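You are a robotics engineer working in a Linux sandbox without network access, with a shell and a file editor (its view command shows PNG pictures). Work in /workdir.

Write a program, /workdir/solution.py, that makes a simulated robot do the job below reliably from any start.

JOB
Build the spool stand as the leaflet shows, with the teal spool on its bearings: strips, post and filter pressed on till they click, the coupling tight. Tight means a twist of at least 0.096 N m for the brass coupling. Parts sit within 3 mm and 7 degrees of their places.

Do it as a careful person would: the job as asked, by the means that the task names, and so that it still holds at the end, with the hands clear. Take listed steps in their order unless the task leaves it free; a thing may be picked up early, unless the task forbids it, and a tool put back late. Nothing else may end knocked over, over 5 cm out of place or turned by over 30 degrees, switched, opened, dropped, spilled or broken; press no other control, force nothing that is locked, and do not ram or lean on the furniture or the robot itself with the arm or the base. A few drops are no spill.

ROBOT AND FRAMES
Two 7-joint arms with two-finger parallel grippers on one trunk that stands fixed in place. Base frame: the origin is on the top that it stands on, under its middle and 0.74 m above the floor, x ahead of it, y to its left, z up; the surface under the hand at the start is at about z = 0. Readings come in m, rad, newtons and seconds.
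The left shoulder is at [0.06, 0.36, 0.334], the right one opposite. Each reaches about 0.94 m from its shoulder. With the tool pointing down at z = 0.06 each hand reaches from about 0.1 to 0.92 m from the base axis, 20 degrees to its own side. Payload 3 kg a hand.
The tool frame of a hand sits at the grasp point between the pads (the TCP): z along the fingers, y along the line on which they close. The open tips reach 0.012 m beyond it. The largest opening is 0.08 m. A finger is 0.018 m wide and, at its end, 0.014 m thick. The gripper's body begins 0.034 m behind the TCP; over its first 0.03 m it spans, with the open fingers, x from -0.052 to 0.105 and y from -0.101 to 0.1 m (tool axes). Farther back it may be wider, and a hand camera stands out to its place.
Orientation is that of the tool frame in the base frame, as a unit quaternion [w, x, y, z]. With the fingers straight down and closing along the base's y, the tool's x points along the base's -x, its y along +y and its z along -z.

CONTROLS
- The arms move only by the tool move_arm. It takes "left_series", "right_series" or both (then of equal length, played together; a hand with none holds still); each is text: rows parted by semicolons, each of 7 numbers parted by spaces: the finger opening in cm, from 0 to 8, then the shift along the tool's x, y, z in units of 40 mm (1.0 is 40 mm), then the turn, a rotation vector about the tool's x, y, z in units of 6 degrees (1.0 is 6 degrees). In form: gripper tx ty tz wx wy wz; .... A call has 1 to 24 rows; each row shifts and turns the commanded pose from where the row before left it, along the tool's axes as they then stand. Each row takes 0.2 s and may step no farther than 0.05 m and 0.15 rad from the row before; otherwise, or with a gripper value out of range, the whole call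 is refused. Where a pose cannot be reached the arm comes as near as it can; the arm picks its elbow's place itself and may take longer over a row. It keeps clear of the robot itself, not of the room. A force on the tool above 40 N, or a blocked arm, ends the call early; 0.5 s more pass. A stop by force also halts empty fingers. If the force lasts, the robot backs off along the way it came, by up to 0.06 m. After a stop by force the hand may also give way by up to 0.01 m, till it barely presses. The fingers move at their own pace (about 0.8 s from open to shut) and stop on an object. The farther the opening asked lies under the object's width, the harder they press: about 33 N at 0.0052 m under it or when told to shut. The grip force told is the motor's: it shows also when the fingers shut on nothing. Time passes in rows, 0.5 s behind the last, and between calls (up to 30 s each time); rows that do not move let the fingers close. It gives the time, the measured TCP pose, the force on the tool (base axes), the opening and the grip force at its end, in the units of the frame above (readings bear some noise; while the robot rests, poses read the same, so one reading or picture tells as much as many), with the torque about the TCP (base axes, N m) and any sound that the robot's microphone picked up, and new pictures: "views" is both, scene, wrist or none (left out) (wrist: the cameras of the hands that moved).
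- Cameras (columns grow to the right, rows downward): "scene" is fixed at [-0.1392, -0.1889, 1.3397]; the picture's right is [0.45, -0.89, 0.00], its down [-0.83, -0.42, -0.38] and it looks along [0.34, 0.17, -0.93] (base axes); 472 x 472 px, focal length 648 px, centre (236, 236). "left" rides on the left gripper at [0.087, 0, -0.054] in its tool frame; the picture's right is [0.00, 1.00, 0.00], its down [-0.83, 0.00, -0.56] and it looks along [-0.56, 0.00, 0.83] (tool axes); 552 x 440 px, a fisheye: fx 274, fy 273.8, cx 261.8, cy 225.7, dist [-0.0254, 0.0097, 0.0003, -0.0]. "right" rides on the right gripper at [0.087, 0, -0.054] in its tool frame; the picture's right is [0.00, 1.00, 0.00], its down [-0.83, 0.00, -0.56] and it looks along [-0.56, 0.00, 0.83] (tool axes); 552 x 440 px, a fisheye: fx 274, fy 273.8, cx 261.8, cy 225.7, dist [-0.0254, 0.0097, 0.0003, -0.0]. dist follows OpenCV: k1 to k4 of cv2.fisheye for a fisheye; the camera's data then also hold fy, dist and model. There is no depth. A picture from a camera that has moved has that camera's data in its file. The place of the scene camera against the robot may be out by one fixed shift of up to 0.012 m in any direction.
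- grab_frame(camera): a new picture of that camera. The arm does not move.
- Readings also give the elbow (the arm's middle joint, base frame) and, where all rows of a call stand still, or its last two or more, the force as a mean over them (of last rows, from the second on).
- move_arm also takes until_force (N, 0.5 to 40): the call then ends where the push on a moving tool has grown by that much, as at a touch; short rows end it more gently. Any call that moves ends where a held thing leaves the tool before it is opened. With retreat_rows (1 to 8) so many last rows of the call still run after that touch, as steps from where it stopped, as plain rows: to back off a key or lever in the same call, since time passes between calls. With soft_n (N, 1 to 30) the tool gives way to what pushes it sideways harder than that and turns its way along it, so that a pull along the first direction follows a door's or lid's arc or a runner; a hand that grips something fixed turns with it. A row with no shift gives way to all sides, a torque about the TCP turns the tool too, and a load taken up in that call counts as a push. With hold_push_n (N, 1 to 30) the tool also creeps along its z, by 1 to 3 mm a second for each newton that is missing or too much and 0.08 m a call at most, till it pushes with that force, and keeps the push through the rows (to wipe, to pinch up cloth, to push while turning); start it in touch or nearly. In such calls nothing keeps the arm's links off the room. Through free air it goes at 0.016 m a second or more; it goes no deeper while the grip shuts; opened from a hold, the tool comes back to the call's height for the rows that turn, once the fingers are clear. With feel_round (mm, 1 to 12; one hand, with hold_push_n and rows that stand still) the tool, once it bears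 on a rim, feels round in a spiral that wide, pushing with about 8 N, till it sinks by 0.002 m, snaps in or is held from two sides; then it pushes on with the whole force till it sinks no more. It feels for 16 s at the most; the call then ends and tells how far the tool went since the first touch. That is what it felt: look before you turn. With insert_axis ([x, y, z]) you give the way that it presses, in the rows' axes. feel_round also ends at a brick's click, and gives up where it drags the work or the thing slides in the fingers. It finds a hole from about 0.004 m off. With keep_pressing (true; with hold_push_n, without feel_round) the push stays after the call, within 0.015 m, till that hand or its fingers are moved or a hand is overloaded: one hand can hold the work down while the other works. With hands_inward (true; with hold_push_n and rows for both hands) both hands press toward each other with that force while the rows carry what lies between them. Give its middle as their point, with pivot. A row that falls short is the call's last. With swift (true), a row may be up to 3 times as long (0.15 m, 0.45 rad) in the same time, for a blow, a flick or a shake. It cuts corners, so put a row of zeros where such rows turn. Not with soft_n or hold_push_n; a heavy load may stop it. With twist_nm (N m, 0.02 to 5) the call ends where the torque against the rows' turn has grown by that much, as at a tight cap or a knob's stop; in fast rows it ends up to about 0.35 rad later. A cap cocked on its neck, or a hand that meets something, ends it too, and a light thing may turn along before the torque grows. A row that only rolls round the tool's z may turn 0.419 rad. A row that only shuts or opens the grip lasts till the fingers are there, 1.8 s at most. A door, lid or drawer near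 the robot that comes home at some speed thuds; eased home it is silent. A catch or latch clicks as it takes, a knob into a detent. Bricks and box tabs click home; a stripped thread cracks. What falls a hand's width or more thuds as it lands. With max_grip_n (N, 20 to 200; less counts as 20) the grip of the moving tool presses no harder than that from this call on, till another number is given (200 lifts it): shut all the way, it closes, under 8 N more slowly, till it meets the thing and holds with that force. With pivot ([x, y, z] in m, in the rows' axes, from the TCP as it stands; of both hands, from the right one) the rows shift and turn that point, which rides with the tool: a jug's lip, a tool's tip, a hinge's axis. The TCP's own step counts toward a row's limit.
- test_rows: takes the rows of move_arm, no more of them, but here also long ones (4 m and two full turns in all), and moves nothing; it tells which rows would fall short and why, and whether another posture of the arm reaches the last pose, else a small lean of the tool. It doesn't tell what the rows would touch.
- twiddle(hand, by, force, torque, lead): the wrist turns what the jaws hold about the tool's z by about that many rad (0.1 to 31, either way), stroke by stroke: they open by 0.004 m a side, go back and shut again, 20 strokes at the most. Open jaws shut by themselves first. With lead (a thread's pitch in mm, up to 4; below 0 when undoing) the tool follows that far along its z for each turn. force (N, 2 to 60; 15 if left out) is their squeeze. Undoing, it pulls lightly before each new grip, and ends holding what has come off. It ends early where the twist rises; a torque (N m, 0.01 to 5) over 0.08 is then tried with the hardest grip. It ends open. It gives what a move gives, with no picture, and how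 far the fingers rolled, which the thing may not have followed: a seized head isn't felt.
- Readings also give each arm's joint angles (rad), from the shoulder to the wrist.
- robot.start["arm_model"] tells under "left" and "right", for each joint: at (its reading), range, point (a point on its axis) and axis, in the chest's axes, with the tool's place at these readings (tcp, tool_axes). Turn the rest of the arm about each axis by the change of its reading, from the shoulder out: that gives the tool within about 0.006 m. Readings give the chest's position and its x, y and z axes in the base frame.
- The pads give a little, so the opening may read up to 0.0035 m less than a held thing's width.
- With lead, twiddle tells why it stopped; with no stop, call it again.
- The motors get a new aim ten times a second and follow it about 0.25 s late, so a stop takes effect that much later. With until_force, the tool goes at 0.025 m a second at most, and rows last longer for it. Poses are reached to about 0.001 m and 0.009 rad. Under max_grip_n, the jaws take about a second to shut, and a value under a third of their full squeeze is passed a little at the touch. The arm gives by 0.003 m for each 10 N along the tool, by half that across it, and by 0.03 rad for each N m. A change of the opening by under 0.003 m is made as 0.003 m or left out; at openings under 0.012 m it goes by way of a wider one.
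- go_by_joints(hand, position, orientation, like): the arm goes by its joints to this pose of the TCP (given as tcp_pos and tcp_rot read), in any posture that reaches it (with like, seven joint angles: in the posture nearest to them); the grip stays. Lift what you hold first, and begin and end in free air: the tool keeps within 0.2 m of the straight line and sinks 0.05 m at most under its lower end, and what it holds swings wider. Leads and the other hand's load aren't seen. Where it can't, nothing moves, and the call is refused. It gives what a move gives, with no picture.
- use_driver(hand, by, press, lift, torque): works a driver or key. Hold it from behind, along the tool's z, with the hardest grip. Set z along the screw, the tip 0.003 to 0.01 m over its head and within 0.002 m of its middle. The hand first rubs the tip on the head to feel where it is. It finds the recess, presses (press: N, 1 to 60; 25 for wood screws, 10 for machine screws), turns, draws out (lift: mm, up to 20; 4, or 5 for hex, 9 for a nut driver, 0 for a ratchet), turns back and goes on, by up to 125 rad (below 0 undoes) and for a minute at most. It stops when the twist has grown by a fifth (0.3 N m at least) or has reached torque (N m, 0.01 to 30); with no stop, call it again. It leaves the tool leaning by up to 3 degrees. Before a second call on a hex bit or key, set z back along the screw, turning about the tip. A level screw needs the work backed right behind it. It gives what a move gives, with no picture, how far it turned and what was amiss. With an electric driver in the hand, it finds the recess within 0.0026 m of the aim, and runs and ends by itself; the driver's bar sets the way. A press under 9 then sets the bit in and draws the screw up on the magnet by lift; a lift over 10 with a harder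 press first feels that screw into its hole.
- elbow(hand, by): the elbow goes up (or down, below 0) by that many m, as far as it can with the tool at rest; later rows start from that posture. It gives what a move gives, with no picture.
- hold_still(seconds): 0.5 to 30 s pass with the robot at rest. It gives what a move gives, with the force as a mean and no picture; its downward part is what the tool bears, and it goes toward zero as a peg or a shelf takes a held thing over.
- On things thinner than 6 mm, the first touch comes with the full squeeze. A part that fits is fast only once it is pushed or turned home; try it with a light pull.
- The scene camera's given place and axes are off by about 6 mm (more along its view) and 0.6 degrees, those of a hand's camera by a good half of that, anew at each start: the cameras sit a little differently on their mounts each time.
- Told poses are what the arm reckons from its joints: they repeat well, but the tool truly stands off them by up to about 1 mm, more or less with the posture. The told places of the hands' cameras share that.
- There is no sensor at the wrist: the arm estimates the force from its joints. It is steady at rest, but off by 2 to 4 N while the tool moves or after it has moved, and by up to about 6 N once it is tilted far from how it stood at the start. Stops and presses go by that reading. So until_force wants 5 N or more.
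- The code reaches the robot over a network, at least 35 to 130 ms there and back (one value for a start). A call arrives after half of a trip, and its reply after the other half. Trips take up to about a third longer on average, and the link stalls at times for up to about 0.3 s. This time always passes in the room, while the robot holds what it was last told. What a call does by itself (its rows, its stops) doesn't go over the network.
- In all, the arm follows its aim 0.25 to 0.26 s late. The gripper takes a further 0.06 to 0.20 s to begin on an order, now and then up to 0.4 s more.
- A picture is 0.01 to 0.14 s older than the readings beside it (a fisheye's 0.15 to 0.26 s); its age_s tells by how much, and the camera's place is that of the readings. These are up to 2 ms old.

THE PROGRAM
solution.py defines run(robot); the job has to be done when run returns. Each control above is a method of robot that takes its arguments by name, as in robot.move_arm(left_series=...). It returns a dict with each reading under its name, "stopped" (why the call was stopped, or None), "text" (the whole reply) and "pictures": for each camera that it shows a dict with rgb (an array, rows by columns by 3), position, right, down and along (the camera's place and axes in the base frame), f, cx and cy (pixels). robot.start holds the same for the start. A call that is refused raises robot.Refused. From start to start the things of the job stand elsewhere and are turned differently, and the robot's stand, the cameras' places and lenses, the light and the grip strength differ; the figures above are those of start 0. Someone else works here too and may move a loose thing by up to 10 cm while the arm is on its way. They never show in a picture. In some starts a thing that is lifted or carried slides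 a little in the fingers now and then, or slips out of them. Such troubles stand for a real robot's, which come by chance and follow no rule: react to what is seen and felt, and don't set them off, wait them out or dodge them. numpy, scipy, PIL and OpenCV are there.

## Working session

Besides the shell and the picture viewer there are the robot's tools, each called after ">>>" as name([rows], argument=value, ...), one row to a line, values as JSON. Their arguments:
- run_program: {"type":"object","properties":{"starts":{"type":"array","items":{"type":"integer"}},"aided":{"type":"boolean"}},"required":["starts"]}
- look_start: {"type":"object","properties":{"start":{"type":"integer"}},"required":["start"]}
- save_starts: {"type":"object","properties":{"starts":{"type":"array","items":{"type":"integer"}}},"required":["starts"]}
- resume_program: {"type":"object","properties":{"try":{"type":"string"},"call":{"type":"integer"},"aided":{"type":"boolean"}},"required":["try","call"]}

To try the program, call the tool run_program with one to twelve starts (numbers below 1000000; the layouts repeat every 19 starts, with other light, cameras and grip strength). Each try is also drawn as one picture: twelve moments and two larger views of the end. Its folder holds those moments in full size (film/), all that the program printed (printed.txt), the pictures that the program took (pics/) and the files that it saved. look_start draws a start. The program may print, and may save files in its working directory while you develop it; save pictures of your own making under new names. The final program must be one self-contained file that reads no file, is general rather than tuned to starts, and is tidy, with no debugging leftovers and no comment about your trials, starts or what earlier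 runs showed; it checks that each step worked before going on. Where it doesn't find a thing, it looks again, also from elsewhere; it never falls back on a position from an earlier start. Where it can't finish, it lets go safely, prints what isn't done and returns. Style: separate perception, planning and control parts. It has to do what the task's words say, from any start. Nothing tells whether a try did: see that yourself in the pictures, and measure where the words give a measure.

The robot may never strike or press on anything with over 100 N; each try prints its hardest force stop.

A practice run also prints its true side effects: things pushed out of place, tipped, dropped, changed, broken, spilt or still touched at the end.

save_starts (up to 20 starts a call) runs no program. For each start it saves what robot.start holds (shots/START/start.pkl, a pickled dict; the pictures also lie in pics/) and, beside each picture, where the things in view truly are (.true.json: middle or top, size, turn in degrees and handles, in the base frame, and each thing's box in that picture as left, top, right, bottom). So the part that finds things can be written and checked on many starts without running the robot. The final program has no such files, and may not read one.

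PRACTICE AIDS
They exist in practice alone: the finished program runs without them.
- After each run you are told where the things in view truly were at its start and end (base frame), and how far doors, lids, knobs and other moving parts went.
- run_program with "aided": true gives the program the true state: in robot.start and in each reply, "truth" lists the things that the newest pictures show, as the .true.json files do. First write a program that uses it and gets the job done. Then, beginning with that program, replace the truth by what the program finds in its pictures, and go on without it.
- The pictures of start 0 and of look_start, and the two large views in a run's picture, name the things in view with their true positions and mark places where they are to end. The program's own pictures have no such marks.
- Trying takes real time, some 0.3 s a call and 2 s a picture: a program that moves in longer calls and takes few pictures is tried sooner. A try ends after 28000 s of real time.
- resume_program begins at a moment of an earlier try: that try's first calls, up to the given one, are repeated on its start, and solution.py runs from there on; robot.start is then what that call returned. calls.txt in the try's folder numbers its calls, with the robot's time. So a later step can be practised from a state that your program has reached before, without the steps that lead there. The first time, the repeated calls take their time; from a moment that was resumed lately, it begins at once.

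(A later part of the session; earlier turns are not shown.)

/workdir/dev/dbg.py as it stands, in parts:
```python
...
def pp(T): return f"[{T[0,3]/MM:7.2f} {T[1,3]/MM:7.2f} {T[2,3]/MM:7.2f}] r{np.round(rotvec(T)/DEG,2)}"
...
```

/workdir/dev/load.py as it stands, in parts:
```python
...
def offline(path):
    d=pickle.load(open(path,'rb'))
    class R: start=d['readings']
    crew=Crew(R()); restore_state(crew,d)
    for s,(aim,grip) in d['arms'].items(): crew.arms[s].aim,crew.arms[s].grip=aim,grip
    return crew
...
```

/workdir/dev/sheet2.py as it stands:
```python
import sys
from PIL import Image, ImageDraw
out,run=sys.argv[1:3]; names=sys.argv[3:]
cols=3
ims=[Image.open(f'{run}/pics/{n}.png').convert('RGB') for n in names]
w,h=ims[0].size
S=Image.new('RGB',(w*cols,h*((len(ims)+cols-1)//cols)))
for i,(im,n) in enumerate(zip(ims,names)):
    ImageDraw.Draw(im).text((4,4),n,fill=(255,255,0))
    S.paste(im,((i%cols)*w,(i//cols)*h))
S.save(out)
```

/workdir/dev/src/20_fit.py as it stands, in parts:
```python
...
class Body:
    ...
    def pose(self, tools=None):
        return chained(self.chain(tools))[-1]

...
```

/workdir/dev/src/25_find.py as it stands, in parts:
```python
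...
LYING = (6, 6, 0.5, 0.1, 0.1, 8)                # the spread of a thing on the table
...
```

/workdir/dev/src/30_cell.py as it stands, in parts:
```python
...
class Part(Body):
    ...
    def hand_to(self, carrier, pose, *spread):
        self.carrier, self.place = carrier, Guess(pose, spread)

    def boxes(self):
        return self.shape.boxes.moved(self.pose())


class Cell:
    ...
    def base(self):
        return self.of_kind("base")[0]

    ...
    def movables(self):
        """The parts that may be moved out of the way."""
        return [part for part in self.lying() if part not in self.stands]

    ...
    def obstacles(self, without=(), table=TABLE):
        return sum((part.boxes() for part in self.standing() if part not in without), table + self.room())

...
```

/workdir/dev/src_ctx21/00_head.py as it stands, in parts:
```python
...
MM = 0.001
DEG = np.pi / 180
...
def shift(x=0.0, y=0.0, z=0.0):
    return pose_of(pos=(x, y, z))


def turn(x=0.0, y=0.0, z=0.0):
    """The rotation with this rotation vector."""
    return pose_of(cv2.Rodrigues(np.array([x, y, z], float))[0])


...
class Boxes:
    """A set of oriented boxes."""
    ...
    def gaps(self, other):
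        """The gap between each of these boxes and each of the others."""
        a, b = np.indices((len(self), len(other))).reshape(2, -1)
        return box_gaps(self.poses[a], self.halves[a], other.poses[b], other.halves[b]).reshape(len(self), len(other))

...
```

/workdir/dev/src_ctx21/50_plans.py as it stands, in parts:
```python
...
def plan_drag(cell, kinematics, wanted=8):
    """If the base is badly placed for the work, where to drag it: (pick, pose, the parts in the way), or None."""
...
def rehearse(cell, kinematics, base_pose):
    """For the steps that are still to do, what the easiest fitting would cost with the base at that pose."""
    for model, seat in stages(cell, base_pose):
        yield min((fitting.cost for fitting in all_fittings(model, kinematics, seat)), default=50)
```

```bash
cd /workdir && ls dev | tr '\n' ' '; echo; cat dev/load.py; cat dev/src/30_cell.py | sed -n 1,170p; ls runs/096_start207/pics | grep scene | head -80 | tr '\n' ' '
```

```text
brief.sh build.py crop.py dbg.py drops.sh ed.py endviews.py final_v1.py final_v2.py final_v3.py final_v4.py fits.py harness.py kin0.py last.sh lib0.py load.py measure.py mkcells.py mock.py p_foot.py par.sh plot.py pview.py refine.py refused.pkl revs.py sheet2.py src src_ctx10 src_ctx11 src_ctx16 src_ctx18 src_ctx19 src_ctx21 src_ctx5 strips.sh t1.py t_138.py t_find.py t_find2.py t_fit.py t_fits.py t_gone.py t_plan.py t_spool.py t_stray.py timeline.py unused.py vis.py x1.py x2.py x_bear.py x_drop.py x_foot.py x_foot2.py x_gap.py x_leaf.py x_probe.py x_sing.py x_spare.py x_strip.py x_survey.py xlib.py 
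import glob,pickle,json,time,sys
sys.path.insert(0,'/workdir/dev')
for _f in sorted(glob.glob('/workdir/dev/src/*.py')): exec(compile(open(_f).read(),_f,'exec'))
np.set_printoptions(precision=3,suppress=True,linewidth=170)
from vis import wr,grid,gain
def start(i): return pickle.load(open(f'/workdir/shots/{i}/start.pkl','rb'))
def truth(i):
    out=[]
    for c in ('scene','left','right'):
        for t in json.load(open(f'/workdir/shots/{i}/pics/000_{c}.true.json'))['things']:
            if not any(o['name']==t['name'] and o['centre']==t['centre'] for o in out): out.append(t)
    return out
exec(open('/workdir/dev/dbg.py').read())
def offline(path):
    d=pickle.load(open(path,'rb'))
    class R: start=d['readings']
    crew=Crew(R()); restore_state(crew,d)
    for s,(aim,grip) in d['arms'].items(): crew.arms[s].aim,crew.arms[s].grip=aim,grip
    return crew
def run_views(run, names, spread=(0.4, 0.08)):
    """Views from a run's pics folder; the other hand is taken to be far away."""
    from PIL import Image
    S = []
    for n in names:
        j = json.load(open(f'/workdir/runs/{run}/pics/{n}.json')); j['rgb'] = np.array(Image.open(f'/workdir/runs/{run}/pics/{n}.png').convert('RGB'))
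        side = n.split('_')[1]; cam = pose_of(np.stack([j['right'], j['down'], j['along']], 1), j['position'])
        S.append(dict(pic=j, side=side, tools={side: cam @ inverse(LENS), OTHER[side]: shift(-1, 0, 2)}, openings={s: 0.08 for s in SIDES}))
    return mkviews(S, None, spread)[0]
# ======================================================================================
# Perception: what is known of the room and the things in it
# ======================================================================================

TABLE = Boxes.spans((-400, 1200, -1500, 1500, -100, 0))
CAMERA_POLE = Boxes.spans((-60, 48, -48, 48, 0, 70), (-150, 55, -45, 45, 70, 130), (-250, 20, -120, 45, 130, 1300))
AIR = np.array([(0.03, -1, 0), (1, 1, 0.58)])           # two corners of the space in which the hands move

# What stays behind when a part is taken, in the part's axes: the spool's chock, and a piece of the bearings' holder.
STANDS = {"spool": Boxes.spans((-54, 54, -84, -61, -38, 38)),
          "bearing": Boxes.spans((-22, 22, -22, 22, -14.5, -10.5), (-6.5, 6.5, -6.5, 6.5, -14.5, 2))}

# How far seated parts may be off their places, and the point about which a frame leans in its slot.
PLAY = {"frame": (0.2, 0.25, 0.2, 0.25, 1.5, 0.3), "bearing": (0.1, 0.1, 1.5, 1, 1, 0), "post": (0.2, 0.3),
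        "coupling": (0.2, 0.2, 0.6, 0.3, 0.3, 8)}
FRAME_FOOT = np.array([0, -30, PLATE / 2]) * MM


class Part(Body):
    """A body of the kit; while a hand holds it, with its grasp, and with the pick and the pose that it was taken from."""

    def __init__(self, kind, pose, leans=False):
        self.kind, self.name, self.grasp, self.origin = kind, kind.name, None, None
        self.spread = LEANING if leans else LYING       # of its place while it lies about
        super().__init__(kind.shape, pose, self.spread)

    def hand_to(self, carrier, pose, *spread):
        self.carrier, self.place = carrier, Guess(pose, spread)

    def boxes(self):
        return self.shape.boxes.moved(self.pose())


class Cell:
    """The fixed obstacles and the parts."""

    def __init__(self, hands):
        """Till the survey has told more, only the air between and above the hands counts as free."""
        self.left_edge = max(hands["left"][1, 3] + 0.125, 0.49)
        self.far_edge = max(hand[0, 3] for hand in hands.values()) + 0.07
        self.fixtures = Boxes.spans((100, 1200, -1500, 1500, 0, 190))
        self.stands = {}        # the chock and the holder, by the parts that were found on them
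        self.open_air = AIR     # the space low over the open table, in which parts are carried
        self.parts = []
        self.fitted = {}        # the part of each step that is on its seat
        self.done = set()       # the steps whose part is also fast, as far as it has to be
        self.hints = []         # places near which lost parts may be
        self.vain_nudges = 0    # how often in a row a part has been nudged in vain
        self.workplace = None   # the pose of the base that was last found good for the work

    @property
    def base(self):
        return self.of_kind("base")[0]

    def with_parts(self, parts):
        """A cell like this one with only those parts in it."""
        twin = copy.copy(self)
        twin.parts, twin.fitted = parts, {step: part for step, part in self.fitted.items() if part in parts}
        return twin

    def movables(self):
        """The parts that may be moved out of the way."""
        return [part for part in self.lying() if part not in self.stands]

    def enter(self, kind, pose, leans=False):
        part = Part(kind, pose, leans)
        self.parts.append(part)
        if kind.name == "spool" or kind.name == "bearing" and abs(pose[2, 3] - kind.rests[0][2, 3]) < 1.6 * MM and not leans:
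            self.stands[part] = STANDS[kind.name].moved(pose)
        return part

    def seat(self, part, seat, spin=UPRIGHT):
        pivot = FRAME_FOOT * (part.name == "frame")
        part.carrier, part.place = seat.carrier, Guess(seat.pose @ spin, PLAY.get(part.name, (0, 0)), pivot)
        self.fitted[seat.step] = part

    def lose(self, part, near):
        """Forgets a part that is not where it was thought to be, and all that sat on it."""
        for other in [other for other in self.parts if other.carrier is part]:
            self.lose(other, near)
        self.parts.remove(part)
        if not part.origin:
            self.stands.pop(part, None)
        self.fitted = {step: other for step, other in self.fitted.items() if other is not part}
        self.done &= set(self.fitted)
        self.hints.append(np.array([near[0], near[1], 0]))

    def next_step(self):
        return next((step for step in STEPS if step not in self.done), None)

    def missing(self):
        return [kind for kind in KINDS.values() if len(self.of_kind(kind.name)) < kind.count]

    def of_kind(self, name):
        return [part for part in self.parts if part.name == name]

    def held_by(self, side):
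        return next((part for part in self.parts if part.carrier == side), None)

    def carried(self):
        return self.held_by("left") or self.held_by("right")

    def lying(self, *names):
        """The parts on the table: all but the base, or those with these names."""
        return [part for part in self.parts if part.carrier is None and (part.name in names if names else part.name != "base")]

    def standing(self):
        return [part for part in self.parts if part.carrier not in SIDES]

    def landmarks(self):
        """The parts that are fast on the base and tell its place well."""
        return [part for step, part in self.fitted.items() if step in self.done and part.name in ("frame", "bearing", "post")]

    def rails(self):
        """The frames in the base with what sits on them."""
        return [part for part in self.fitted.values() if part.name in ("frame", "bearing", "strip")]

    def has_gap(self):
        """Whether both frames are in the base, so that a small part can be caught between them."""
        return all(("frame", side) in self.fitted for side in (1, -1))

    def in_gap(self, part):
        x, y, _ = apply(inverse(self.base.pose()), part.middle()) / MM
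        return self.has_gap() and abs(x) < SLOT_X and abs(y - SLOT_Y) < PIN_X + 5

    def room(self):
        walls = Boxes.spans((-400, 1200, self.left_edge / MM + 5, 2000, 0, 1500), (self.far_edge / MM + 5, 2000, -1500, 1500, 0, 1500))
        return sum(self.stands.values(), CAMERA_POLE + walls + self.fixtures)

    def obstacles(self, without=(), table=TABLE):
        return sum((part.boxes() for part in self.standing() if part not in without), table + self.room())

    def may_lie(self, body):
        """Whether a body could lie where it is: on the table or the base, and clear of the fixtures and the other parts."""
        middle, bottom = body.middle(), apply(body.pose(), body.shape.corners)[:, 2].min()
        others = [part for part in self.standing() if part.name != "base" or middle[2] < BASE_TOP * MM]
        boxes = sum((part.boxes() for part in others), self.fixtures.grown(-6 * MM) + CAMERA_POLE)
        afloat = bottom > 12.5 * MM and self.base.boxes().distances(middle[None] * (1, 1, 0)).min() > 0
        within = -0.1 < middle[0] < self.far_edge and middle[1] < self.left_edge and bottom > -4 * MM
        nearest = min(1.3 * body.shape.radius, 0.02)
        double = any(np.linalg.norm(middle - other.middle()) < nearest for other in self.standing() if other.shape is body.shape)
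        return within and not afloat and not double and boxes.distances(middle[None]).min() > 3 * MM

    def may_have_gone(self, part):
        """Whether a part is loose, or sits on the stand without being fast or held by another."""
        steps = {one: step for step, one in self.fitted.items()}
        if part not in steps or steps[part] not in self.done:
            return part.name != "base"
        follower = {"frame": ("bearing", *steps[part][1:], 1), "bearing": ("strip", *steps[part][1:2])}.get(part.name)
        return bool(follower) and follower not in self.fitted


def furnish(cell, views, far_views):
    """Enters the walls, the leaflet, the base and the spool into the cell."""
    left_edge, far_edge = find_table_edges(views + far_views)
    base_score, base = first_of(find(KINDS["base"], views)) or (0, None)
    spool_score, spool = find_spool(views, KINDS["spool"].rests[0])
    if None in (left_edge, far_edge) or base_score < 0.6 or spool_score < 0.5:
        raise Trouble("the table's edges, the base or the spool are not in sight")
    score, leaflet = find_leaflet(views, far_edge, base.middle()[1])
    if score < 0.4:
        raise Trouble("the leaflet is not in sight")
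    # To the right of the spool lie the things of another job, with a leaflet of their own.
    corner = apply(leaflet.pose(), (0.21, 0, 0))
    other_leaflet = Boxes.spans((0, 900, 0, 297, -200, 2)).moved(shift(*corner) @ turn(z=-np.pi / 2) @ turn(x=LEAFLET_SLOPE))
    other_things = Boxes.spans((250, 600, -1200, spool.middle()[1] / MM - 75, 0, 45))
    cell.left_edge, cell.far_edge = left_edge, far_edge
    cell.fixtures = LEAFLET.boxes.moved(leaflet.pose()) + other_leaflet + other_things
    cell.open_air = np.array([(0.16, spool.middle()[1] + 0.06, 0), (leaflet.pose()[0, 3] - 0.02, left_edge - 0.08, 0.3)])
    cell.enter(KINDS["base"], base.pose())
000_scene.json 000_scene.png 
```

```bash
cd /workdir && cat dev/src/45_grasps.py; cat dev/harness.py | head -120
```

```text
# ======================================================================================
# Planning: grasps and seats
# ======================================================================================

X, Y, Z = np.eye(3)


class Grasp:
    """Where the tool is in a part's own frame, how wide the part is there, and how far the fingers open for it."""

    def __init__(self, tip, approach, camera, width, tilt=0.0, spare=8.0):
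        """tip: the deepest point of the finger tips, in mm. A tilt above zero, in degrees, raises the camera."""
        raised = 9 * MM * abs(np.sin(tilt * DEG))
        square = from_axes(np.cross(approach, camera), approach, np.multiply(tip, MM))
        self.pose = square @ shift(z=-raised) @ turn(y=tilt * DEG) @ shift(z=-TIP)
        self.width, self.opening, self.tilt, self.camera = width * MM, min(width + spare, 80) * MM, tilt, camera
        self.settled = self                             # the grasp that it becomes as the fingers shut
        self.risk = max(abs(tilt) - 24, 0) / 20         # a cost for how little of the pads it uses

    def hand(self, opening):
        return (PALM + WRIST + finger_boxes(opening)).moved(self.pose)


def either_way(tip, approach, camera, width, skew=0, tilts=(0, 20, -20, -28, 40), spare=8):
    """The grasp with the camera on either side, at several tilts, and turned about the approach by up to skew degrees."""
    grasps = []
    for s, tilt in itertools.product((1, -1), tilts):
        square = Grasp(tip, approach, s * camera, width, tilt, spare)
        grasps.append(square)
        for angle in [sign * angle * DEG for sign in (1, -1) for angle in range(12, skew + 1, 12)]:
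            across = (width + 20 * abs(np.sin(angle))) / np.cos(angle)
            grasps.append(Grasp(tip, approach, apply(turn(*approach * angle), s * camera), width, tilt, across - width + spare))
            grasps[-1].settled, grasps[-1].risk = square, square.risk + 3 * abs(angle) * (1 + 3 * square.risk)
    return grasps


def spins(count):
    return [turn(z=2 * np.pi * k / count) for k in range(count)]


class Handling:
    """The grasps of a kind of part, and the turns that leave it the same.

    A hold is one with which it can be fitted, and a pick one from which the other hand can take it with a hold.
    A spare grasp only serves to lift it to another place, and a slide to move it there on the table.
    """

    def __init__(self, symmetries, holds, picks=(), spares=(), slides=()):
        self.symmetries, self.holds = symmetries, holds
        self.picks, self.spares, self.slides = list(picks), list(spares), list(slides)


def room_between(pick, hold, tool=None, slack=0.0):
    """The room between the bodies of two hands on one part; none if their fingers meet. tool: where the pick truly is."""
    giver = pick.hand(pick.opening).moved(np.eye(4) if tool is None else tool @ inverse(pick.pose))
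    gaps = giver.gaps(hold.hand(hold.opening))
    room = min(gaps[:-4].min(), gaps[:, :-4].min())
    return room if gaps.min() + slack > 1.5 * MM and room + slack > 6 * MM else 0


STROKE = np.pi / 3      # by how much the coupling is turned at a time
STRIP_PITCH = 6.5       # by how many degrees a strip is held up at one end while its other end goes on

HANDLING = {
    "base": Handling([UPRIGHT], [], slides=either_way((0, 91.2, 6.5), -Z, X, 9.6, tilts=(0, 12, -12), spare=6)
                     + [grasp for y in (15, 48, -75) for grasp in either_way((0, y, BASE_TOP), -Z, Y, 0, tilts=(0, -20), spare=56)]),
    "frame": Handling([UPRIGHT], [Grasp((0, 1, 4), -Y, s * X, 8, tilt, 7) for s in (1, -1) for tilt in (0, 15, -15)],
                      [Grasp((0, -9.5, 9.5), -Z, -Y, 28, tilt) for tilt in (-10, -20, -30)]
                      + either_way((0, -38, 5.3), -ON_PINS[2, :3], ON_PINS[1, :3], 60, tilts=(0, -15, -28, 20))
                      + either_way((0, -21, 4), Y, X, 8, tilts=(0, 20)),
                      either_way((0, -9.5, 9.5), -Z, Y, 28, 12, (0, 20, -20)) + either_way((0, -10.75, 1.2), -Z, X, 48.5, 12)),
    "bearing": Handling([spin @ face for face in (UPRIGHT, UPSIDE_DOWN) for spin in spins(12)],
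                        [Grasp((0, -10, -4.8), -Y, -Z, 22, tilt, 6) for tilt in (-20, -30)],
                        [Grasp((0, 0, -2.7), -Z, s * X, 22, tilt, 6) for s in (1, -1) for tilt in (0, -12, -24)],
                        [Grasp(offset * way - 2.7 * Z, -Z, way, 22, tilt) for tilt, offset in ((20, 0), (35, 3), (48, 5))
                         for way in (X, apply(turn(z=15 * DEG), X))]),
    "strip": Handling(spins(2), [Grasp((end * 42, 6.5, 4.5), -Y, s * end * X, 9, -s * (lean + STRIP_PITCH), 7)
                                 for end in (1, -1) for s in (1, -1) for lean in (0, 12, 24)],
                      [Grasp((s * x, 0, 4.5 - 3.3 * up), -up * Z, s * X, 28, tilt)
                       for s in (1, -1) for x in (0, 30) for tilt in (0, -15, -28) for up in (1, -1)],
                      [grasp for x in (0, 30) for up in (1, -1)
                       for grasp in either_way((x, 0, 4.5 - 3.3 * up), -up * Z, X, 28, tilts=(0, 20, 35))],
                      [Grasp((0, 0, 4.5 + 4.5 * up), -up * Z, Y, 0, tilt, 50) for tilt in (0, -15, 15) for up in (1, -1)]),
    "post": Handling(spins(2), [Grasp((0, 0, 52), -Z, s * X, 20, tilt) for s in (1, -1) for tilt in (0, 15)],
                     [Grasp(24 * Z - 7 * up, -up, -Z, width, tilt) for tilt in (0, -15, -28) for up, width in ((Y, 26), (X, 20))],
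                     [grasp for z in (20, 56) for up, width in ((Y, 26), (X, 20))
                      for grasp in either_way(z * Z - 7 * up, -up, Z, width, 36)]),
    "coupling": Handling(spins(6), [Grasp((0, 0, 6.5), -Z, X, 18)],
                         [Grasp((0, -7, -4), -Y, -Z, 20.8, tilt) for tilt in (-10, -20)] + [Grasp((0, 0, 4.5), Z, X, 18, 20)],
                         either_way((0, -7, 7), -Y, Z, 20.8, 24) + either_way((0, -7, 11.5), -Y, X, 23, 12)),
    "filter": Handling(spins(12), [Grasp((0, 0, 12), -Z, X, 22)],
                       [Grasp((0, -8, 0), -Y, -Z, 22, tilt) for tilt in (-10, -20)] + [Grasp((0, 0, 10), Z, X, 22, 30)],
                       either_way((0, -8, 11), -Y, Z, 22, 24) + either_way((0, -8, 14), -Y, X, 28, 12)),
    "spool": Handling([UPRIGHT], [Grasp((0, 46, 0), -Y, s * X, 56, tilt, 16) for s in (1, -1) for tilt in (0, 20)]),
}


def strip_end(hold):
    """The end of the strip at which a hold is."""
    return np.sign(hold.pose[0, 3])


def pinches(end):
    """Grasps, in a frame's axes, that take frame and strip together over the pin at that end."""
    grasps = []
    for s, lean in itertools.product((1, -1), (20, 30, 42, 52)):
        grasps.append(Grasp((0, 0, 0), -Y, s * end * X, 27, -s * lean, 14))
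        grasps[-1].pose = shift(end * 43 * MM, 2 * MM, 15 * MM) @ pose_of(grasps[-1].pose[:3, :3]) @ shift(z=-3 * MM)
    return grasps


def over_strip(hold, height, out):
    """The tool, in a frame's axes, over the end of the strip that was held; height of its tips and place across in mm."""
    end = strip_end(hold)
    tilt = np.sign(hold.tilt) * max(abs(hold.tilt), 12)
    return Grasp((end * 38, height, out), -Y, hold.camera, 27, tilt).pose


class Seat:
    """Where a part belongs on its carrier, and the way there: offsets in the carrier's axes, in mm, the farthest first."""

    def __init__(self, step, carrier, pose, *way):
        self.step, self.name, self.carrier, self.pose, self.way = step, step[0], carrier, pose, np.array(way) * MM

    def at(self, offset=(0, 0, 0)):
        """The part's pose in the base frame when it stands off its place by that much."""
        return self.carrier.pose() @ shift(*offset) @ self.pose


# The leaflet's steps: the kind of part, and where there are several, the side of the base and the end of the frame.
STEPS = ([("frame", side) for side in (1, -1)] + [("bearing", side, end) for side in (1, -1) for end in (1, -1)]
         + [("strip", side) for side in (1, -1)] + [("post",), ("coupling",), ("filter",), ("spool",)])


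def seat_of(cell, step):
    """The seat of a step whose carrier is in place."""
    name, side, end = (*step, 0, 0)[:3]
    if name == "frame":
        attitude = turn(z=np.pi * (side < 0)) @ from_axes(Z, X, ((SLOT_X - PLATE / 2) * MM, 0, PIN_HEIGHT * MM))
        return Seat(step, cell.base, shift(y=SLOT_Y * MM) @ attitude, (0, 0, 70), (0, 0, 0))
    if name == "bearing":
        pose = shift(end * PIN_X * MM, 0, 13 * MM) @ turn(y=np.pi)
        return Seat(step, cell.fitted["frame", side], pose, (0, 50, 19), (0, 0, 19), (0, 0, 0))
    if name == "strip":
        return Seat(step, cell.fitted["frame", side], shift(z=RIB_TOP * MM), (0, 55, 14), (0, 0, 12), (0, 0, 6))
    if name == "post":
        return Seat(step, cell.base, shift(0, SOCKET_Y * MM, 3.5 * MM), (0, 0, 65), (0, 0, 0))
    if name == "coupling":
        return Seat(step, cell.fitted["post",], shift(z=POST_TOP * MM), (0, 0, 50), (0, 0, 0))
    if name == "filter":
        return Seat(step, cell.fitted["coupling",], shift(z=16 * MM), (0, 0, 45), (0, 0, 0))
    return Seat(step, cell.base, shift(0, SLOT_Y * MM, 116 * MM) @ from_axes(Z, X), (0, 0, 55), (0, 0, 0))


def pitched(hold):
    """The turn of a strip about its far hole that lifts the end which is held."""
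    end = strip_end(hold)
    return shift(-end * PIN_X * MM) @ turn(z=end * STRIP_PITCH * DEG) @ shift(end * PIN_X * MM)


# ---- dev harness ----
import pickle, time, os, traceback
np.set_printoptions(precision=3, suppress=True, linewidth=170)
_log = None
CALLS = [0]; TROUBLES = [0]; MAX_TROUBLES = 12
def log(*a):
    global _log
    if _log is None: _log = open('log.txt', 'w')
    print(f"[{CALLS[0]}]", *a, file=_log, flush=True)
exec(open('/workdir/dev/dbg.py').read())
_call = Link.call
def _logged(self, name, **kw):
    try:
        r = _call(self, name, **kw)
    except Trouble as t:
        log('REFUSED', name, t, {k: np.round(v, 3) if isinstance(v, list) else v for k, v in kw.items()}, [np.round(self.readings[s + '_joint angles'], 2) for s in SIDES]); raise
    CALLS[0] += 1
    if name not in ('grab_frame', 'hold_still'):
        sd = kw.get('hand') or ('left' if 'left_series' in kw else 'right')
        extra = [l for l in r['text'].split('\n') if l and not l.startswith(('left_', 'right_', 'clock', 'chest', 'truth', 'head', 'stopped')) and 'joints allow' not in l]
        opts = {k: v for k, v in kw.items() if k not in ('left_series', 'right_series', 'position', 'orientation', 'like', 'hand')}
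        miss = np.abs(np.array(r[sd + '_joint angles']) - kw['like']).max() if 'like' in kw else 0
        log(f"  t={r['clock']:.1f}", name[:4], sd[0], np.round(np.array(r[sd + '_tcp_pos']) / MM, 1), 'F', np.round(r[sd + '_wrist_force'], 1), f"w{r[sd + '_gripper_width'] / MM:.1f} g{r[sd + '_grasp_force']:.0f}", opts or '', f"miss{miss:.2f}" if miss > 0.1 else '', r['stopped'] or '', *extra)
    return r
Link.call = _logged
_look = Crew.look
def _looked(self, *sides, **kw):
    V = _look(self, *sides, **kw)
    for v in V:
        v.tag = f"{CALLS[0]:04d}_{v.side}"
    return V
Crew.look = _looked
_View = View.__init__
def _vinit(self, picture, *a):
    _View(self, picture, *a); self.picture = picture
View.__init__ = _vinit
def dump_views(name, V, crew):
    pickle.dump(dict(S=[dict(pic=v.picture, side=v.side, tools={s: t.prior for s, t in v.tools.items()}, openings=v.openings) for v in V], state=state_of(crew)), open(name + '.pkl', 'wb'))
def save_im(name, im): cv2.imwrite(name + '.png', np.ascontiguousarray(im[..., ::-1]))
def state_of(crew):
    c = crew.cell
    return dict(le=c.left_edge, fe=c.far_edge, fx=(c.fixtures.poses, c.fixtures.halves), calls=CALLS[0], fitted={k: c.parts.index(p) for k, p in c.fitted.items()}, stands2=[(c.parts.index(p) if p in c.parts else None, b.poses, b.halves) for p, b in c.stands.items()], leans=[p.spread is LEANING for p in c.parts], hints=c.hints, workplace=c.workplace, done=c.done, troubles=crew.troubles, ways={s: a.way_out for s, a in crew.arms.items()},
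                origins=[p.origin and (p.origin[0].side, all_grasps(p).index(p.origin[0].grasp), p.origin[1]) for p in c.parts],
                priors=[p.place.prior for p in c.parts], grasps=[p.grasp and all_grasps(p).index(p.grasp) for p in c.parts], rng=pickle.dumps(crew.rng),
                parts=[(p.kind.name, c.parts.index(p.carrier) if isinstance(p.carrier, Body) else p.carrier, p.place.pose, p.place.spread) for p in c.parts],
                lenses={s: (l.pose, l.spread) for s, l in crew.lenses.items()}, arms={s: (a.aim, a.grip) for s, a in crew.arms.items()},
                readings={k: v for k, v in crew.link.readings.items() if k not in ('pictures', 'truth')})
def checkpoint(crew, name):
    pickle.dump(state_of(crew), open(f'ck_{name}.pkl', 'wb')); log('CHECKPOINT', name)
def restored(robot, path):
    d = pickle.load(open(path, 'rb'))
    robot_start = dict(d['readings']); robot_start.update(robot.start)
    class R:
        start = robot_start
        def __getattr__(self, k): return getattr(robot, k)
    crew = Crew(R()); restore_state(crew, d); CALLS[0] = d['calls']
    for s, (aim, grip) in d['arms'].items(): crew.arms[s].aim, crew.arms[s].grip = aim, grip
    return crew
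def guarded(body):
    def run(robot):
        box = {}
        try:
            body(robot, box)
        except Exception as e:
            log(traceback.format_exc()); print('failed:', e)
            if 'crew' in box: checkpoint(box['crew'], 'fail')
    return run
_fit = fit
SAVE_FITS = [True]
def fit(views, bodies, others=(), reaches=(9, 5, 2.5, 2)):
    edges = _fit(views, bodies, others, reaches)
    import inspect
    who = [f.function for f in inspect.stack()[1:4]]
    if SAVE_FITS[0] and not {'find', 'find_leaflet', 'candidates', 'has_gone', 'follow_base', 'find_on_seat'} & set(who) and 0 < len(views) <= 4 and 'revise' not in who and all(hasattr(v, 'tag') for v in views):
        os.makedirs('fits', exist_ok=True)
        for v in views:
            try: save_im('fits/' + v.tag, draw(v, edges, 560))
            except Exception as e: log('draw', e)
        pickle.dump(dict(S=[dict(pic=v.picture, side=v.side, tools={s: t.prior for s, t in v.tools.items()}, openings=v.openings) for v in views], state=state_of(CREW[0]), truth=CREW[0].link.readings.get('truth')), open('fits/' + views[-1].tag + '.pkl', 'wb'))
        log('   fit', *[f"{getattr(b, 'name', '?')[:2]} {agreement(edges, b):.2f} n{sum(len(e.index) for e in edges if e.body is b)} {np.round(b.place.offset() / np.repeat([MM, DEG], 3), 1) if b.name != 'bearing' or b.carrier in SIDES or len(bodies) == 1 else ''}" for b in bodies if hasattr(b, 'name')], *[s[0] + str(np.round(t.offset()[:3] / MM, 1)) for s, t in views[-1].tools.items() if t.spread.max() > 1e-6 and len(views) > 1])
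    return edges
CREW = [None]
_Crew = Crew.__init__
def _cinit(self, robot):
    _Crew(self, robot); CREW[0] = self
Crew.__init__ = _cinit

NAMES = dict(base='stand base', frame='side frame', bearing='ball bearing', strip='cover strip', post='guide post', coupling='brass coupling', filter='dust filter', spool='teal')
_sight = Crew.sight
def _sighted(self, sides, parts, trusted):
    V = _sight(self, sides, parts, trusted); T = self.link.readings.get('truth'); out = []
    for p in parts if T else ():
        m = p.middle(V[0].tools); c = [np.array(t['centre']) for t in T if NAMES[p.name] in t['name']]
        if c: out.append(f"{p.name}{np.round((m - min(c, key=lambda x: np.linalg.norm(x - m))) / MM, 1)}")
    if out: log('   err', *out)
    return V
Crew.sight = _sighted
def traced(name):
    f = globals()[name]
    def g(*a, **k):
        log('>>', name, *[getattr(x, 'step', None) or getattr(x, 'name', None) or (x if isinstance(x, (tuple, str)) else '') or (f"{x.side} tilt{x.grasp.tilt} c{x.cost:.1f}" if isinstance(x, Pick) else f"tilt{x.tilt} {np.round(x.pose[:3, 3] / MM)}" if isinstance(x, Grasp) else '') for x in a[1:]])
        if name == 'back_off' and TROUBLES[0] >= MAX_TROUBLES and len(CREW[0].cell.done) < 12: raise SystemError('early stop')
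        if name in ('do_step', 'place_base', 'back_off'): checkpoint(CREW[0], f'{CALLS[0]:04d}')
        try: return f(*a, **k)
        except Trouble as t:
            if not getattr(t, 'told', 0): t.told = 1; TROUBLES[0] += 1; log('TROUBLE', t, '@', '<'.join(f'{x.name}:{x.lineno}' for x in traceback.extract_tb(t.__traceback__)[::-1] if x.name not in ('g', '_logged', '_sighted')))
            raise
    globals()[name] = g
for _n in 'do_step place_base back_off review nudge rake_out pick_up lay slide hand_over put_back take_stock look_at'.split(): traced(_n)
_revise = revise
def revise(cell, views, place):
    if views: dump_views('rev_' + views[-1].tag, views, CREW[0])
    b = cell.base.pose(); _revise(cell, views, place); log('   revise base', pp(inverse(b) @ cell.base.pose()))
_bring = Job.bring
def _brought(self):
    checkpoint(self.crew, f'{CALLS[0]:04d}'); log('>> bring', self.seat.step, self.arm.side, f'tilt{self.fitting.hold.tilt} c{self.fitting.cost:.1f}'); _bring(self)
Job.bring = _brought
_lose = Cell.lose
def _lost(self, part, near): log('LOSE', part.name, np.round(near, 3)); _lose(self, part, near)
Cell.lose = _lost
```

```bash
cd /workdir && ls runs/095_start17/ck_* | tr '\n' ' '; grep -n -E ">> (do_step|place_base)" runs/095_start17/log.txt | head -30; cat dev/dbg.py | head -70
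```

```text
runs/095_start17/ck_0050.pkl runs/095_start17/ck_0176.pkl runs/095_start17/ck_0221.pkl runs/095_start17/ck_0250.pkl runs/095_start17/ck_0251.pkl runs/095_start17/ck_0286.pkl runs/095_start17/ck_0354.pkl runs/095_start17/ck_0381.pkl runs/095_start17/ck_0425.pkl runs/095_start17/ck_0450.pkl runs/095_start17/ck_0494.pkl runs/095_start17/ck_0539.pkl runs/095_start17/ck_0579.pkl runs/095_start17/ck_0627.pkl runs/095_start17/ck_0667.pkl runs/095_start17/ck_0713.pkl runs/095_start17/ck_0752.pkl runs/095_start17/ck_0817.pkl runs/095_start17/ck_0833.pkl runs/095_start17/ck_0875.pkl runs/095_start17/ck_0914.pkl runs/095_start17/ck_0963.pkl runs/095_start17/ck_1004.pkl runs/095_start17/ck_1191.pkl runs/095_start17/ck_1205.pkl runs/095_start17/ck_1244.pkl runs/095_start17/ck_1296.pkl runs/095_start17/ck_1316.pkl runs/095_start17/ck_1364.pkl runs/095_start17/ck_1384.pkl runs/095_start17/ck_1385.pkl runs/095_start17/ck_1398.pkl runs/095_start17/ck_1418.pkl runs/095_start17/ck_1419.pkl runs/095_start17/ck_1448.pkl runs/095_start17/ck_1518.pkl runs/095_start17/ck_1570.pkl runs/095_start17/ck_1655.pkl runs/095_start17/ck_1705.pkl 150:[50] >> place_base
271:[176] >> do_step ('frame', 1)
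337:[250] >> do_step ('frame', -1)
372:[286] >> do_step ('frame', -1)
457:[381] >> do_step ('bearing', 1, 1)
563:[494] >> do_step ('bearing', 1, 1)
638:[579] >> do_step ('bearing', 1, -1)
712:[667] >> do_step ('bearing', -1, 1)
786:[752] >> do_step ('bearing', -1, -1)
864:[833] >> do_step ('bearing', 1, 1)
947:[914] >> do_step ('bearing', 1, 1)
1027:[1004] >> do_step ('bearing', -1, -1)
1245:[1244] >> do_step ('bearing', -1, -1)
1308:[1316] >> place_base
1391:[1384] >> place_base
1393:[1384] >> do_step ('bearing', -1, -1)
1444:[1418] >> place_base
1446:[1418] >> do_step ('bearing', -1, -1)
1472:[1448] >> do_step ('strip', 1)
1602:[1570] >> do_step ('strip', -1)
def told_lens(pic, tool):
    return inverse(tool) @ pose_of(np.stack([pic['right'],pic['down'],pic['along']],1), pic['position'])
def draw(view, edges, zoom=2, box=None, pad=25):
    im=np.clip(view.image*110,0,255).astype(np.uint8)
    es=[e for e in edges if e.view is view]
    if box is None and es:
        P=np.vstack([view.project(e.points()) for e in es]); lo=np.maximum(P.min(0)-pad,0).astype(int); hi=np.minimum(P.max(0)+pad,view.size).astype(int)
    elif box is None: lo,hi=np.zeros(2,int),view.size
    else: lo,hi=np.array(box[:2]),np.array(box[2:])
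    if zoom>20: zoom=zoom/max(hi-lo)
    im=cv2.resize(im[lo[1]:hi[1],lo[0]:hi[0]],None,fx=zoom,fy=zoom,interpolation=cv2.INTER_CUBIC)
    for e in es:
        P=view.project(e.points()); ok=e.agreeing()
        for p,f,o,c in zip(P,e.found,ok,e.contrast):
            a=((p-lo+.5)*zoom-.5); b=((f-lo+.5)*zoom-.5)
            if c>MIN_CONTRAST: cv2.line(im,tuple((a*16).astype(int)),tuple((b*16).astype(int)),(255,255,0),1,cv2.LINE_AA,4)
            cv2.circle(im,tuple((a*16).astype(int)),18,(0,255,0) if o else (255,0,0),-1,cv2.LINE_AA,4)
    return im
def pp(T): return f"[{T[0,3]/MM:7.2f} {T[1,3]/MM:7.2f} {T[2,3]/MM:7.2f}] r{np.round(rotvec(T)/DEG,2)}"
def off(g): o=g.offset(); return f"{np.round(o[:3]/MM,2)}mm {np.round(o[3:]/DEG,2)}deg"
def mkviews(S, lens=None, spread=(0.4,0.08)):
    lens=lens or {s:Guess(LENS,(5,0.6)) for s in SIDES}
    return [View(s['pic'],s['side'],lens[s['side']],{k:Guess(T,spread) for k,T in s['tools'].items()},s['openings']) for s in S],lens
def show(v): return np.clip(v.image*110,0,255).astype(np.uint8)
def cell_of(i):
    d=pickle.load(open('/workdir/data/cells.pkl','rb'))[i]
    c=Cell({'left':np.eye(4)}); c.left_edge,c.far_edge,c.fixtures=d['le'],d['fe'],Boxes(*d['fx']); [c.enter(KINDS[k],T if k!='spool' or T[1,2]<0 else T@turn(y=np.pi)) for k,T in d['parts']]
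    set_air(c); return c
def set_air(c):
    sp=[P for b in c.stands.values() for P,h in zip(b.poses,b.halves) if h[0]>.04]
    if sp: c.open_air=np.array([(0.16,sp[0][1,3]+0.06,0),(apply(c.fixtures.poses[0],c.fixtures.halves[0]*(0,-1,1))[0]-0.02,c.left_edge-0.08,0.3)])
def all_grasps(p): h = HANDLING[p.name]; return h.holds + h.picks + h.spares + h.slides
def restore_state(crew, d):
    c = crew.cell
    if 'rng' in d: crew.rng = pickle.loads(d['rng'])
    c.left_edge, c.far_edge, c.fixtures = d['le'], d['fe'], Boxes(*d['fx'])
    c.parts = [Part(KINDS[k], T) for k, _, T, _ in d['parts']]
    for p, (_, car, T, sp) in zip(c.parts, d['parts']):
        p.carrier = c.parts[car] if isinstance(car, int) else car; p.place.spread = sp
    if 'fitted' in d:
        c.fitted = {k: c.parts[i] for k, i in d['fitted'].items()}; c.stands = {c.parts[i] if i is not None else k: Boxes(P, h) for k, (i, P, h) in enumerate(d['stands2'])} if 'stands2' in d else {0: Boxes(*d['stands'])}; [setattr(p, 'spread', LEANING) for p, l in zip(c.parts, d.get('leans', ())) if l]; c.hints = d['hints']; c.workplace = d.get('workplace')
        for p, g, pr in zip(c.parts, d['grasps'], d['priors']):
            p.grasp = None if g is None else all_grasps(p)[g]; p.place.prior = pr
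        for k, p in c.fitted.items():
            keep = p.place.pose; prior = p.place.prior; c.seat(p, seat_of(c, k)); p.place.pose = keep
            if p.name != 'frame': p.place.prior = prior
    set_air(c)
    if 'done' in d:
        import types
        c.done = d['done']; crew.troubles = d['troubles']
        for p, o in zip(c.parts, d['origins']): p.origin = o and (types.SimpleNamespace(side=o[0], grasp=all_grasps(p)[o[1]]), o[2])
        for s, w in d['ways'].items() if hasattr(crew, 'arms') else (): crew.arms[s].way_out = w
    for s, (T, sp) in d['lenses'].items(): crew.lenses[s] = Guess(T, (0, 0)); crew.lenses[s].spread = sp
def load_views(path, spread=(0.4,0.08)):
    d = pickle.load(open(path, 'rb'))
    class C: pass
    crew = C(); crew.cell = Cell({'left': np.eye(4)}); crew.lenses = {}
    restore_state(crew, d['state'])
    return crew, mkviews(d['S'], crew.lenses, spread)[0]
```

```bash
cd /workdir && python3 dev/sheet2.py /tmp/a.png runs/096_start207 010_left 023_left 073_left 086_left 101_left 131_left 144_left 411_left 642_left
```

```text
(no output)
```

View /tmp/a.png

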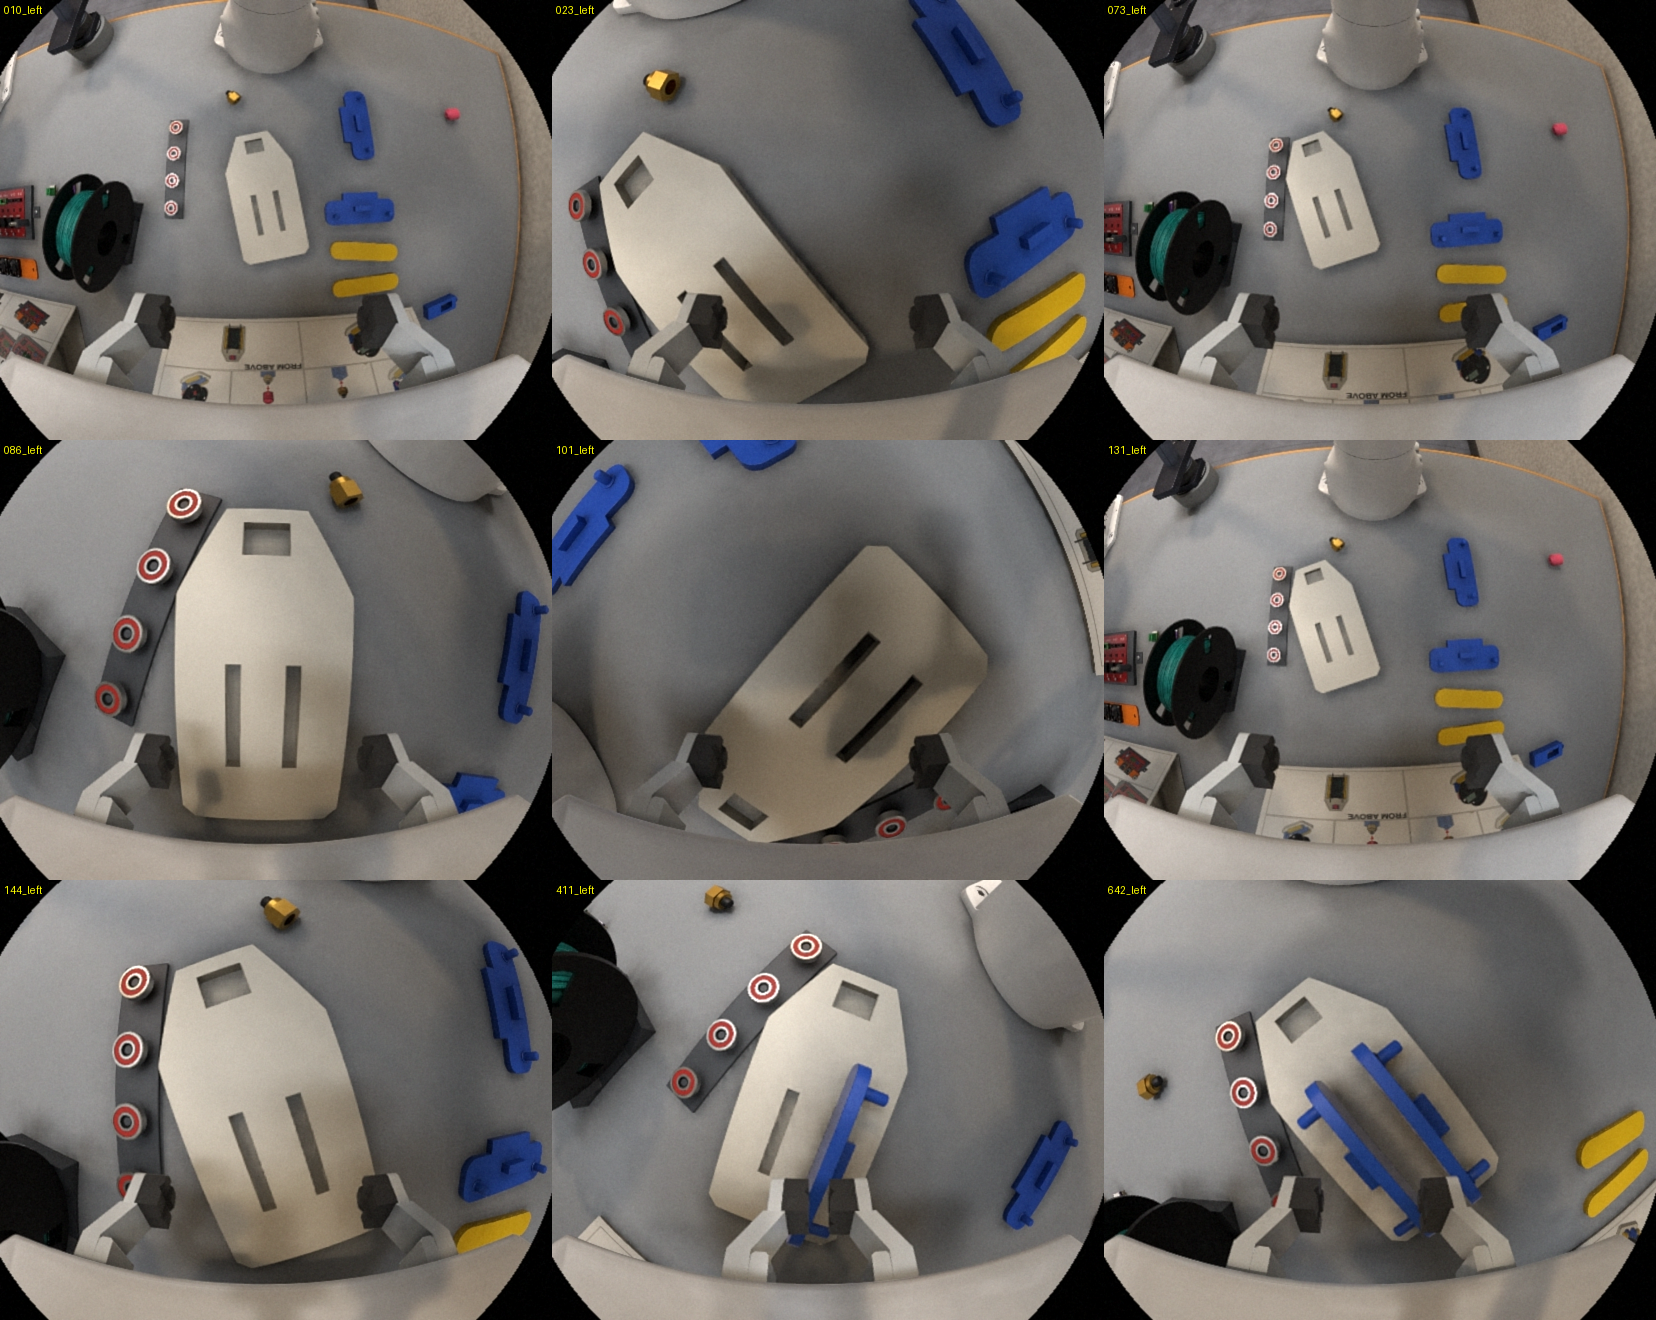

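```bash
cd /workdir && grep -n "def gaps" -A22 dev/src/15_shapes.py; grep -n "^BASE\b" -B12 -A8 dev/src/16_kit.py | head -70; grep -n "def between" -A12 dev/src/*.py; grep -n "swept(" dev/src/*.py | cut -c1-170
cat > dev/t_drag.py <<'EOF'
exec(open('/workdir/dev/load.py').read())
crew = offline('/workdir/runs/095_start17/ck_0050.pkl'); cell = crew.cell
cell.base.hand_to(None, shift(0.308, 0.291) @ turn(z=109 * DEG), *LYING)
fixed = cell.obstacles([cell.base, *cell.movables()], Boxes())
print('start gap mm', np.sort(cell.base.boxes().gaps(fixed).min(0))[:6] / MM)
print('rehearse', np.round(list(rehearse(cell, crew.kinematics, cell.base.pose())), 1))
t = time.time(); plan = plan_drag(cell, crew.kinematics); print(time.time() - t)
print(plan and (plan[0].side, plan[0].grasp.width, pp(plan[1]), [p.name for p in plan[2]], np.round(list(rehearse(cell, crew.kinematics, plan[1])), 1)))
EOF
export OMP_NUM_THREADS=1 OPENBLAS_NUM_THREADS=1; python3 dev/t_drag.py
```

```text
1-# The kit, in millimetres. The base's origin is under its middle, with y towards its nose. A frame's origin is on
2-# its back between the pins, with y towards its top edge; a strip's is on its face with the holes. The other parts
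3-# have z along their axis, from the end that goes on first.
4-BASE_TOP, SLOT_X, SLOT_Y, SOCKET_Y = 14.0, 16.5, -26.0, 76.0
5-PIN_X, PIN_TOP, PIN_HEIGHT, PLATE, RIB_TOP = 45.2, 23.8, 38.3, 8.0, 18.0
6-POST_TOP = 67.8
7-UPRIGHT, UPSIDE_DOWN, ON_SIDE, ON_OTHER_SIDE = np.eye(4), turn(x=np.pi), turn(x=np.pi / 2), turn(y=np.pi / 2)
8-ON_PINS = turn(x=153.7 * DEG)       # a frame that lies on the tips of its pins and the edge of its tab
9-
10-BASE_OUTLINE = np.array([(42, -96), (50, -88), (50, 44), (24, 96), (-24, 96), (-50, 44), (-50, -88), (-42, -96)], float)
11-BASE_HOLES = [oblong(x - 4.4, x + 4.4, SLOT_Y - 30.4, SLOT_Y + 30.4) for x in (SLOT_X, -SLOT_X)]
12-BASE_HOLES.append(oblong(-13.4, 13.4, SOCKET_Y - 10.4, SOCKET_Y + 10.4))
13:BASE = Shape([(prism(BASE_OUTLINE, 0, BASE_TOP), None)], Boxes.spans((-50, 50, -96, 62, 0, 14), (-38, 38, 62, 96, 0, 14)),
14-             [(outline, BASE_TOP, UPRIGHT, "white") for outline in [BASE_OUTLINE] + [hole[::-1] for hole in BASE_HOLES]], 3.0)
15-
16-FRAME = Shape([(prism(oblong(-59, 59, -23.5, 13.5, 11.5), 0, PLATE), "blue"), (prism(oblong(-30, 30, -35, -20), 0, PLATE), "blue"),
17-               (prism(oblong(-14.4, 14.4, -13.5, -5.9), 4, RIB_TOP), "blue")]
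18-              + [(layers(ring(3.8, x), 4, ring(3.8, x), 22.2, ring(3.1, x), PIN_TOP), "blue") for x in (PIN_X, -PIN_X)]
19-              + [(prism(ring(5.3, x), 4, 9.5), "blue") for x in (PIN_X, -PIN_X)],
20-              Boxes.spans((-59, 59, -23.5, 13.5, 0, 8), (-30, 30, -35, -23, 0, 8), (-14, 14, -13.5, -5.5, 8, 18),
21-                          (41.5, 49.5, -4, 4, 8, 24), (-49.5, -41.5, -4, 4, 8, 24)))
dev/src/00_head.py:91:def between(a, b, step, angle_step):
dev/src/00_head.py-92-    """Poses on the straight way from a (left out) to b, no farther apart than the steps."""
dev/src/00_head.py-93-    distance, angle = apart(a, b)
dev/src/00_head.py-94-    count = max(1, int(np.ceil(max(distance / step, angle / angle_step))))
dev/src/00_head.py-95-    return [blend(a, b, (k + 1) / count) for k in range(count)]
dev/src/00_head.py-96-
dev/src/00_head.py-97-
dev/src/00_head.py-98-class Boxes:
dev/src/00_head.py-99-    """A set of oriented boxes."""
dev/src/00_head.py-100-
dev/src/00_head.py-101-    def __init__(self, poses=(), halves=()):
dev/src/00_head.py-102-        self.poses = np.array(poses, float).reshape(-1, 4, 4)
dev/src/00_head.py-103-        self.halves = np.array(halves, float).reshape(-1, 3)
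dev/src/50_plans.py:232:def swept(shape, start, goal):
dev/src/50_plans.py:269:        if picks or handling.slides and apart(start, pose)[1] < 1.6 and swept(part.shape, start, pose).gaps(things).min() > 3 * MM:
dev/src/50_plans.py:359:            for pick in picks[rake] if swept(rake.shape, pose, shift(*way) @ pose).gaps(things).min() > 3 * MM else ():
dev/src/50_plans.py:413:        way = swept(BASE, start, goals[index])
dev/src/70_skills.py:237:            shifting = plan_shifting(cell, crew.kinematics, part, lambda pose: 0, swept(BASE, cell.base.pose(), goal))
start gap mm [-3.982 -3.977 -3.018 -2.456 -2.451  0.77 ]
rehearse [ 0.1  0.1 50.   0.4  1.4 50.  50.  50.   0.9  0.8  1.1  0.1]
2.2135934829711914
None
```

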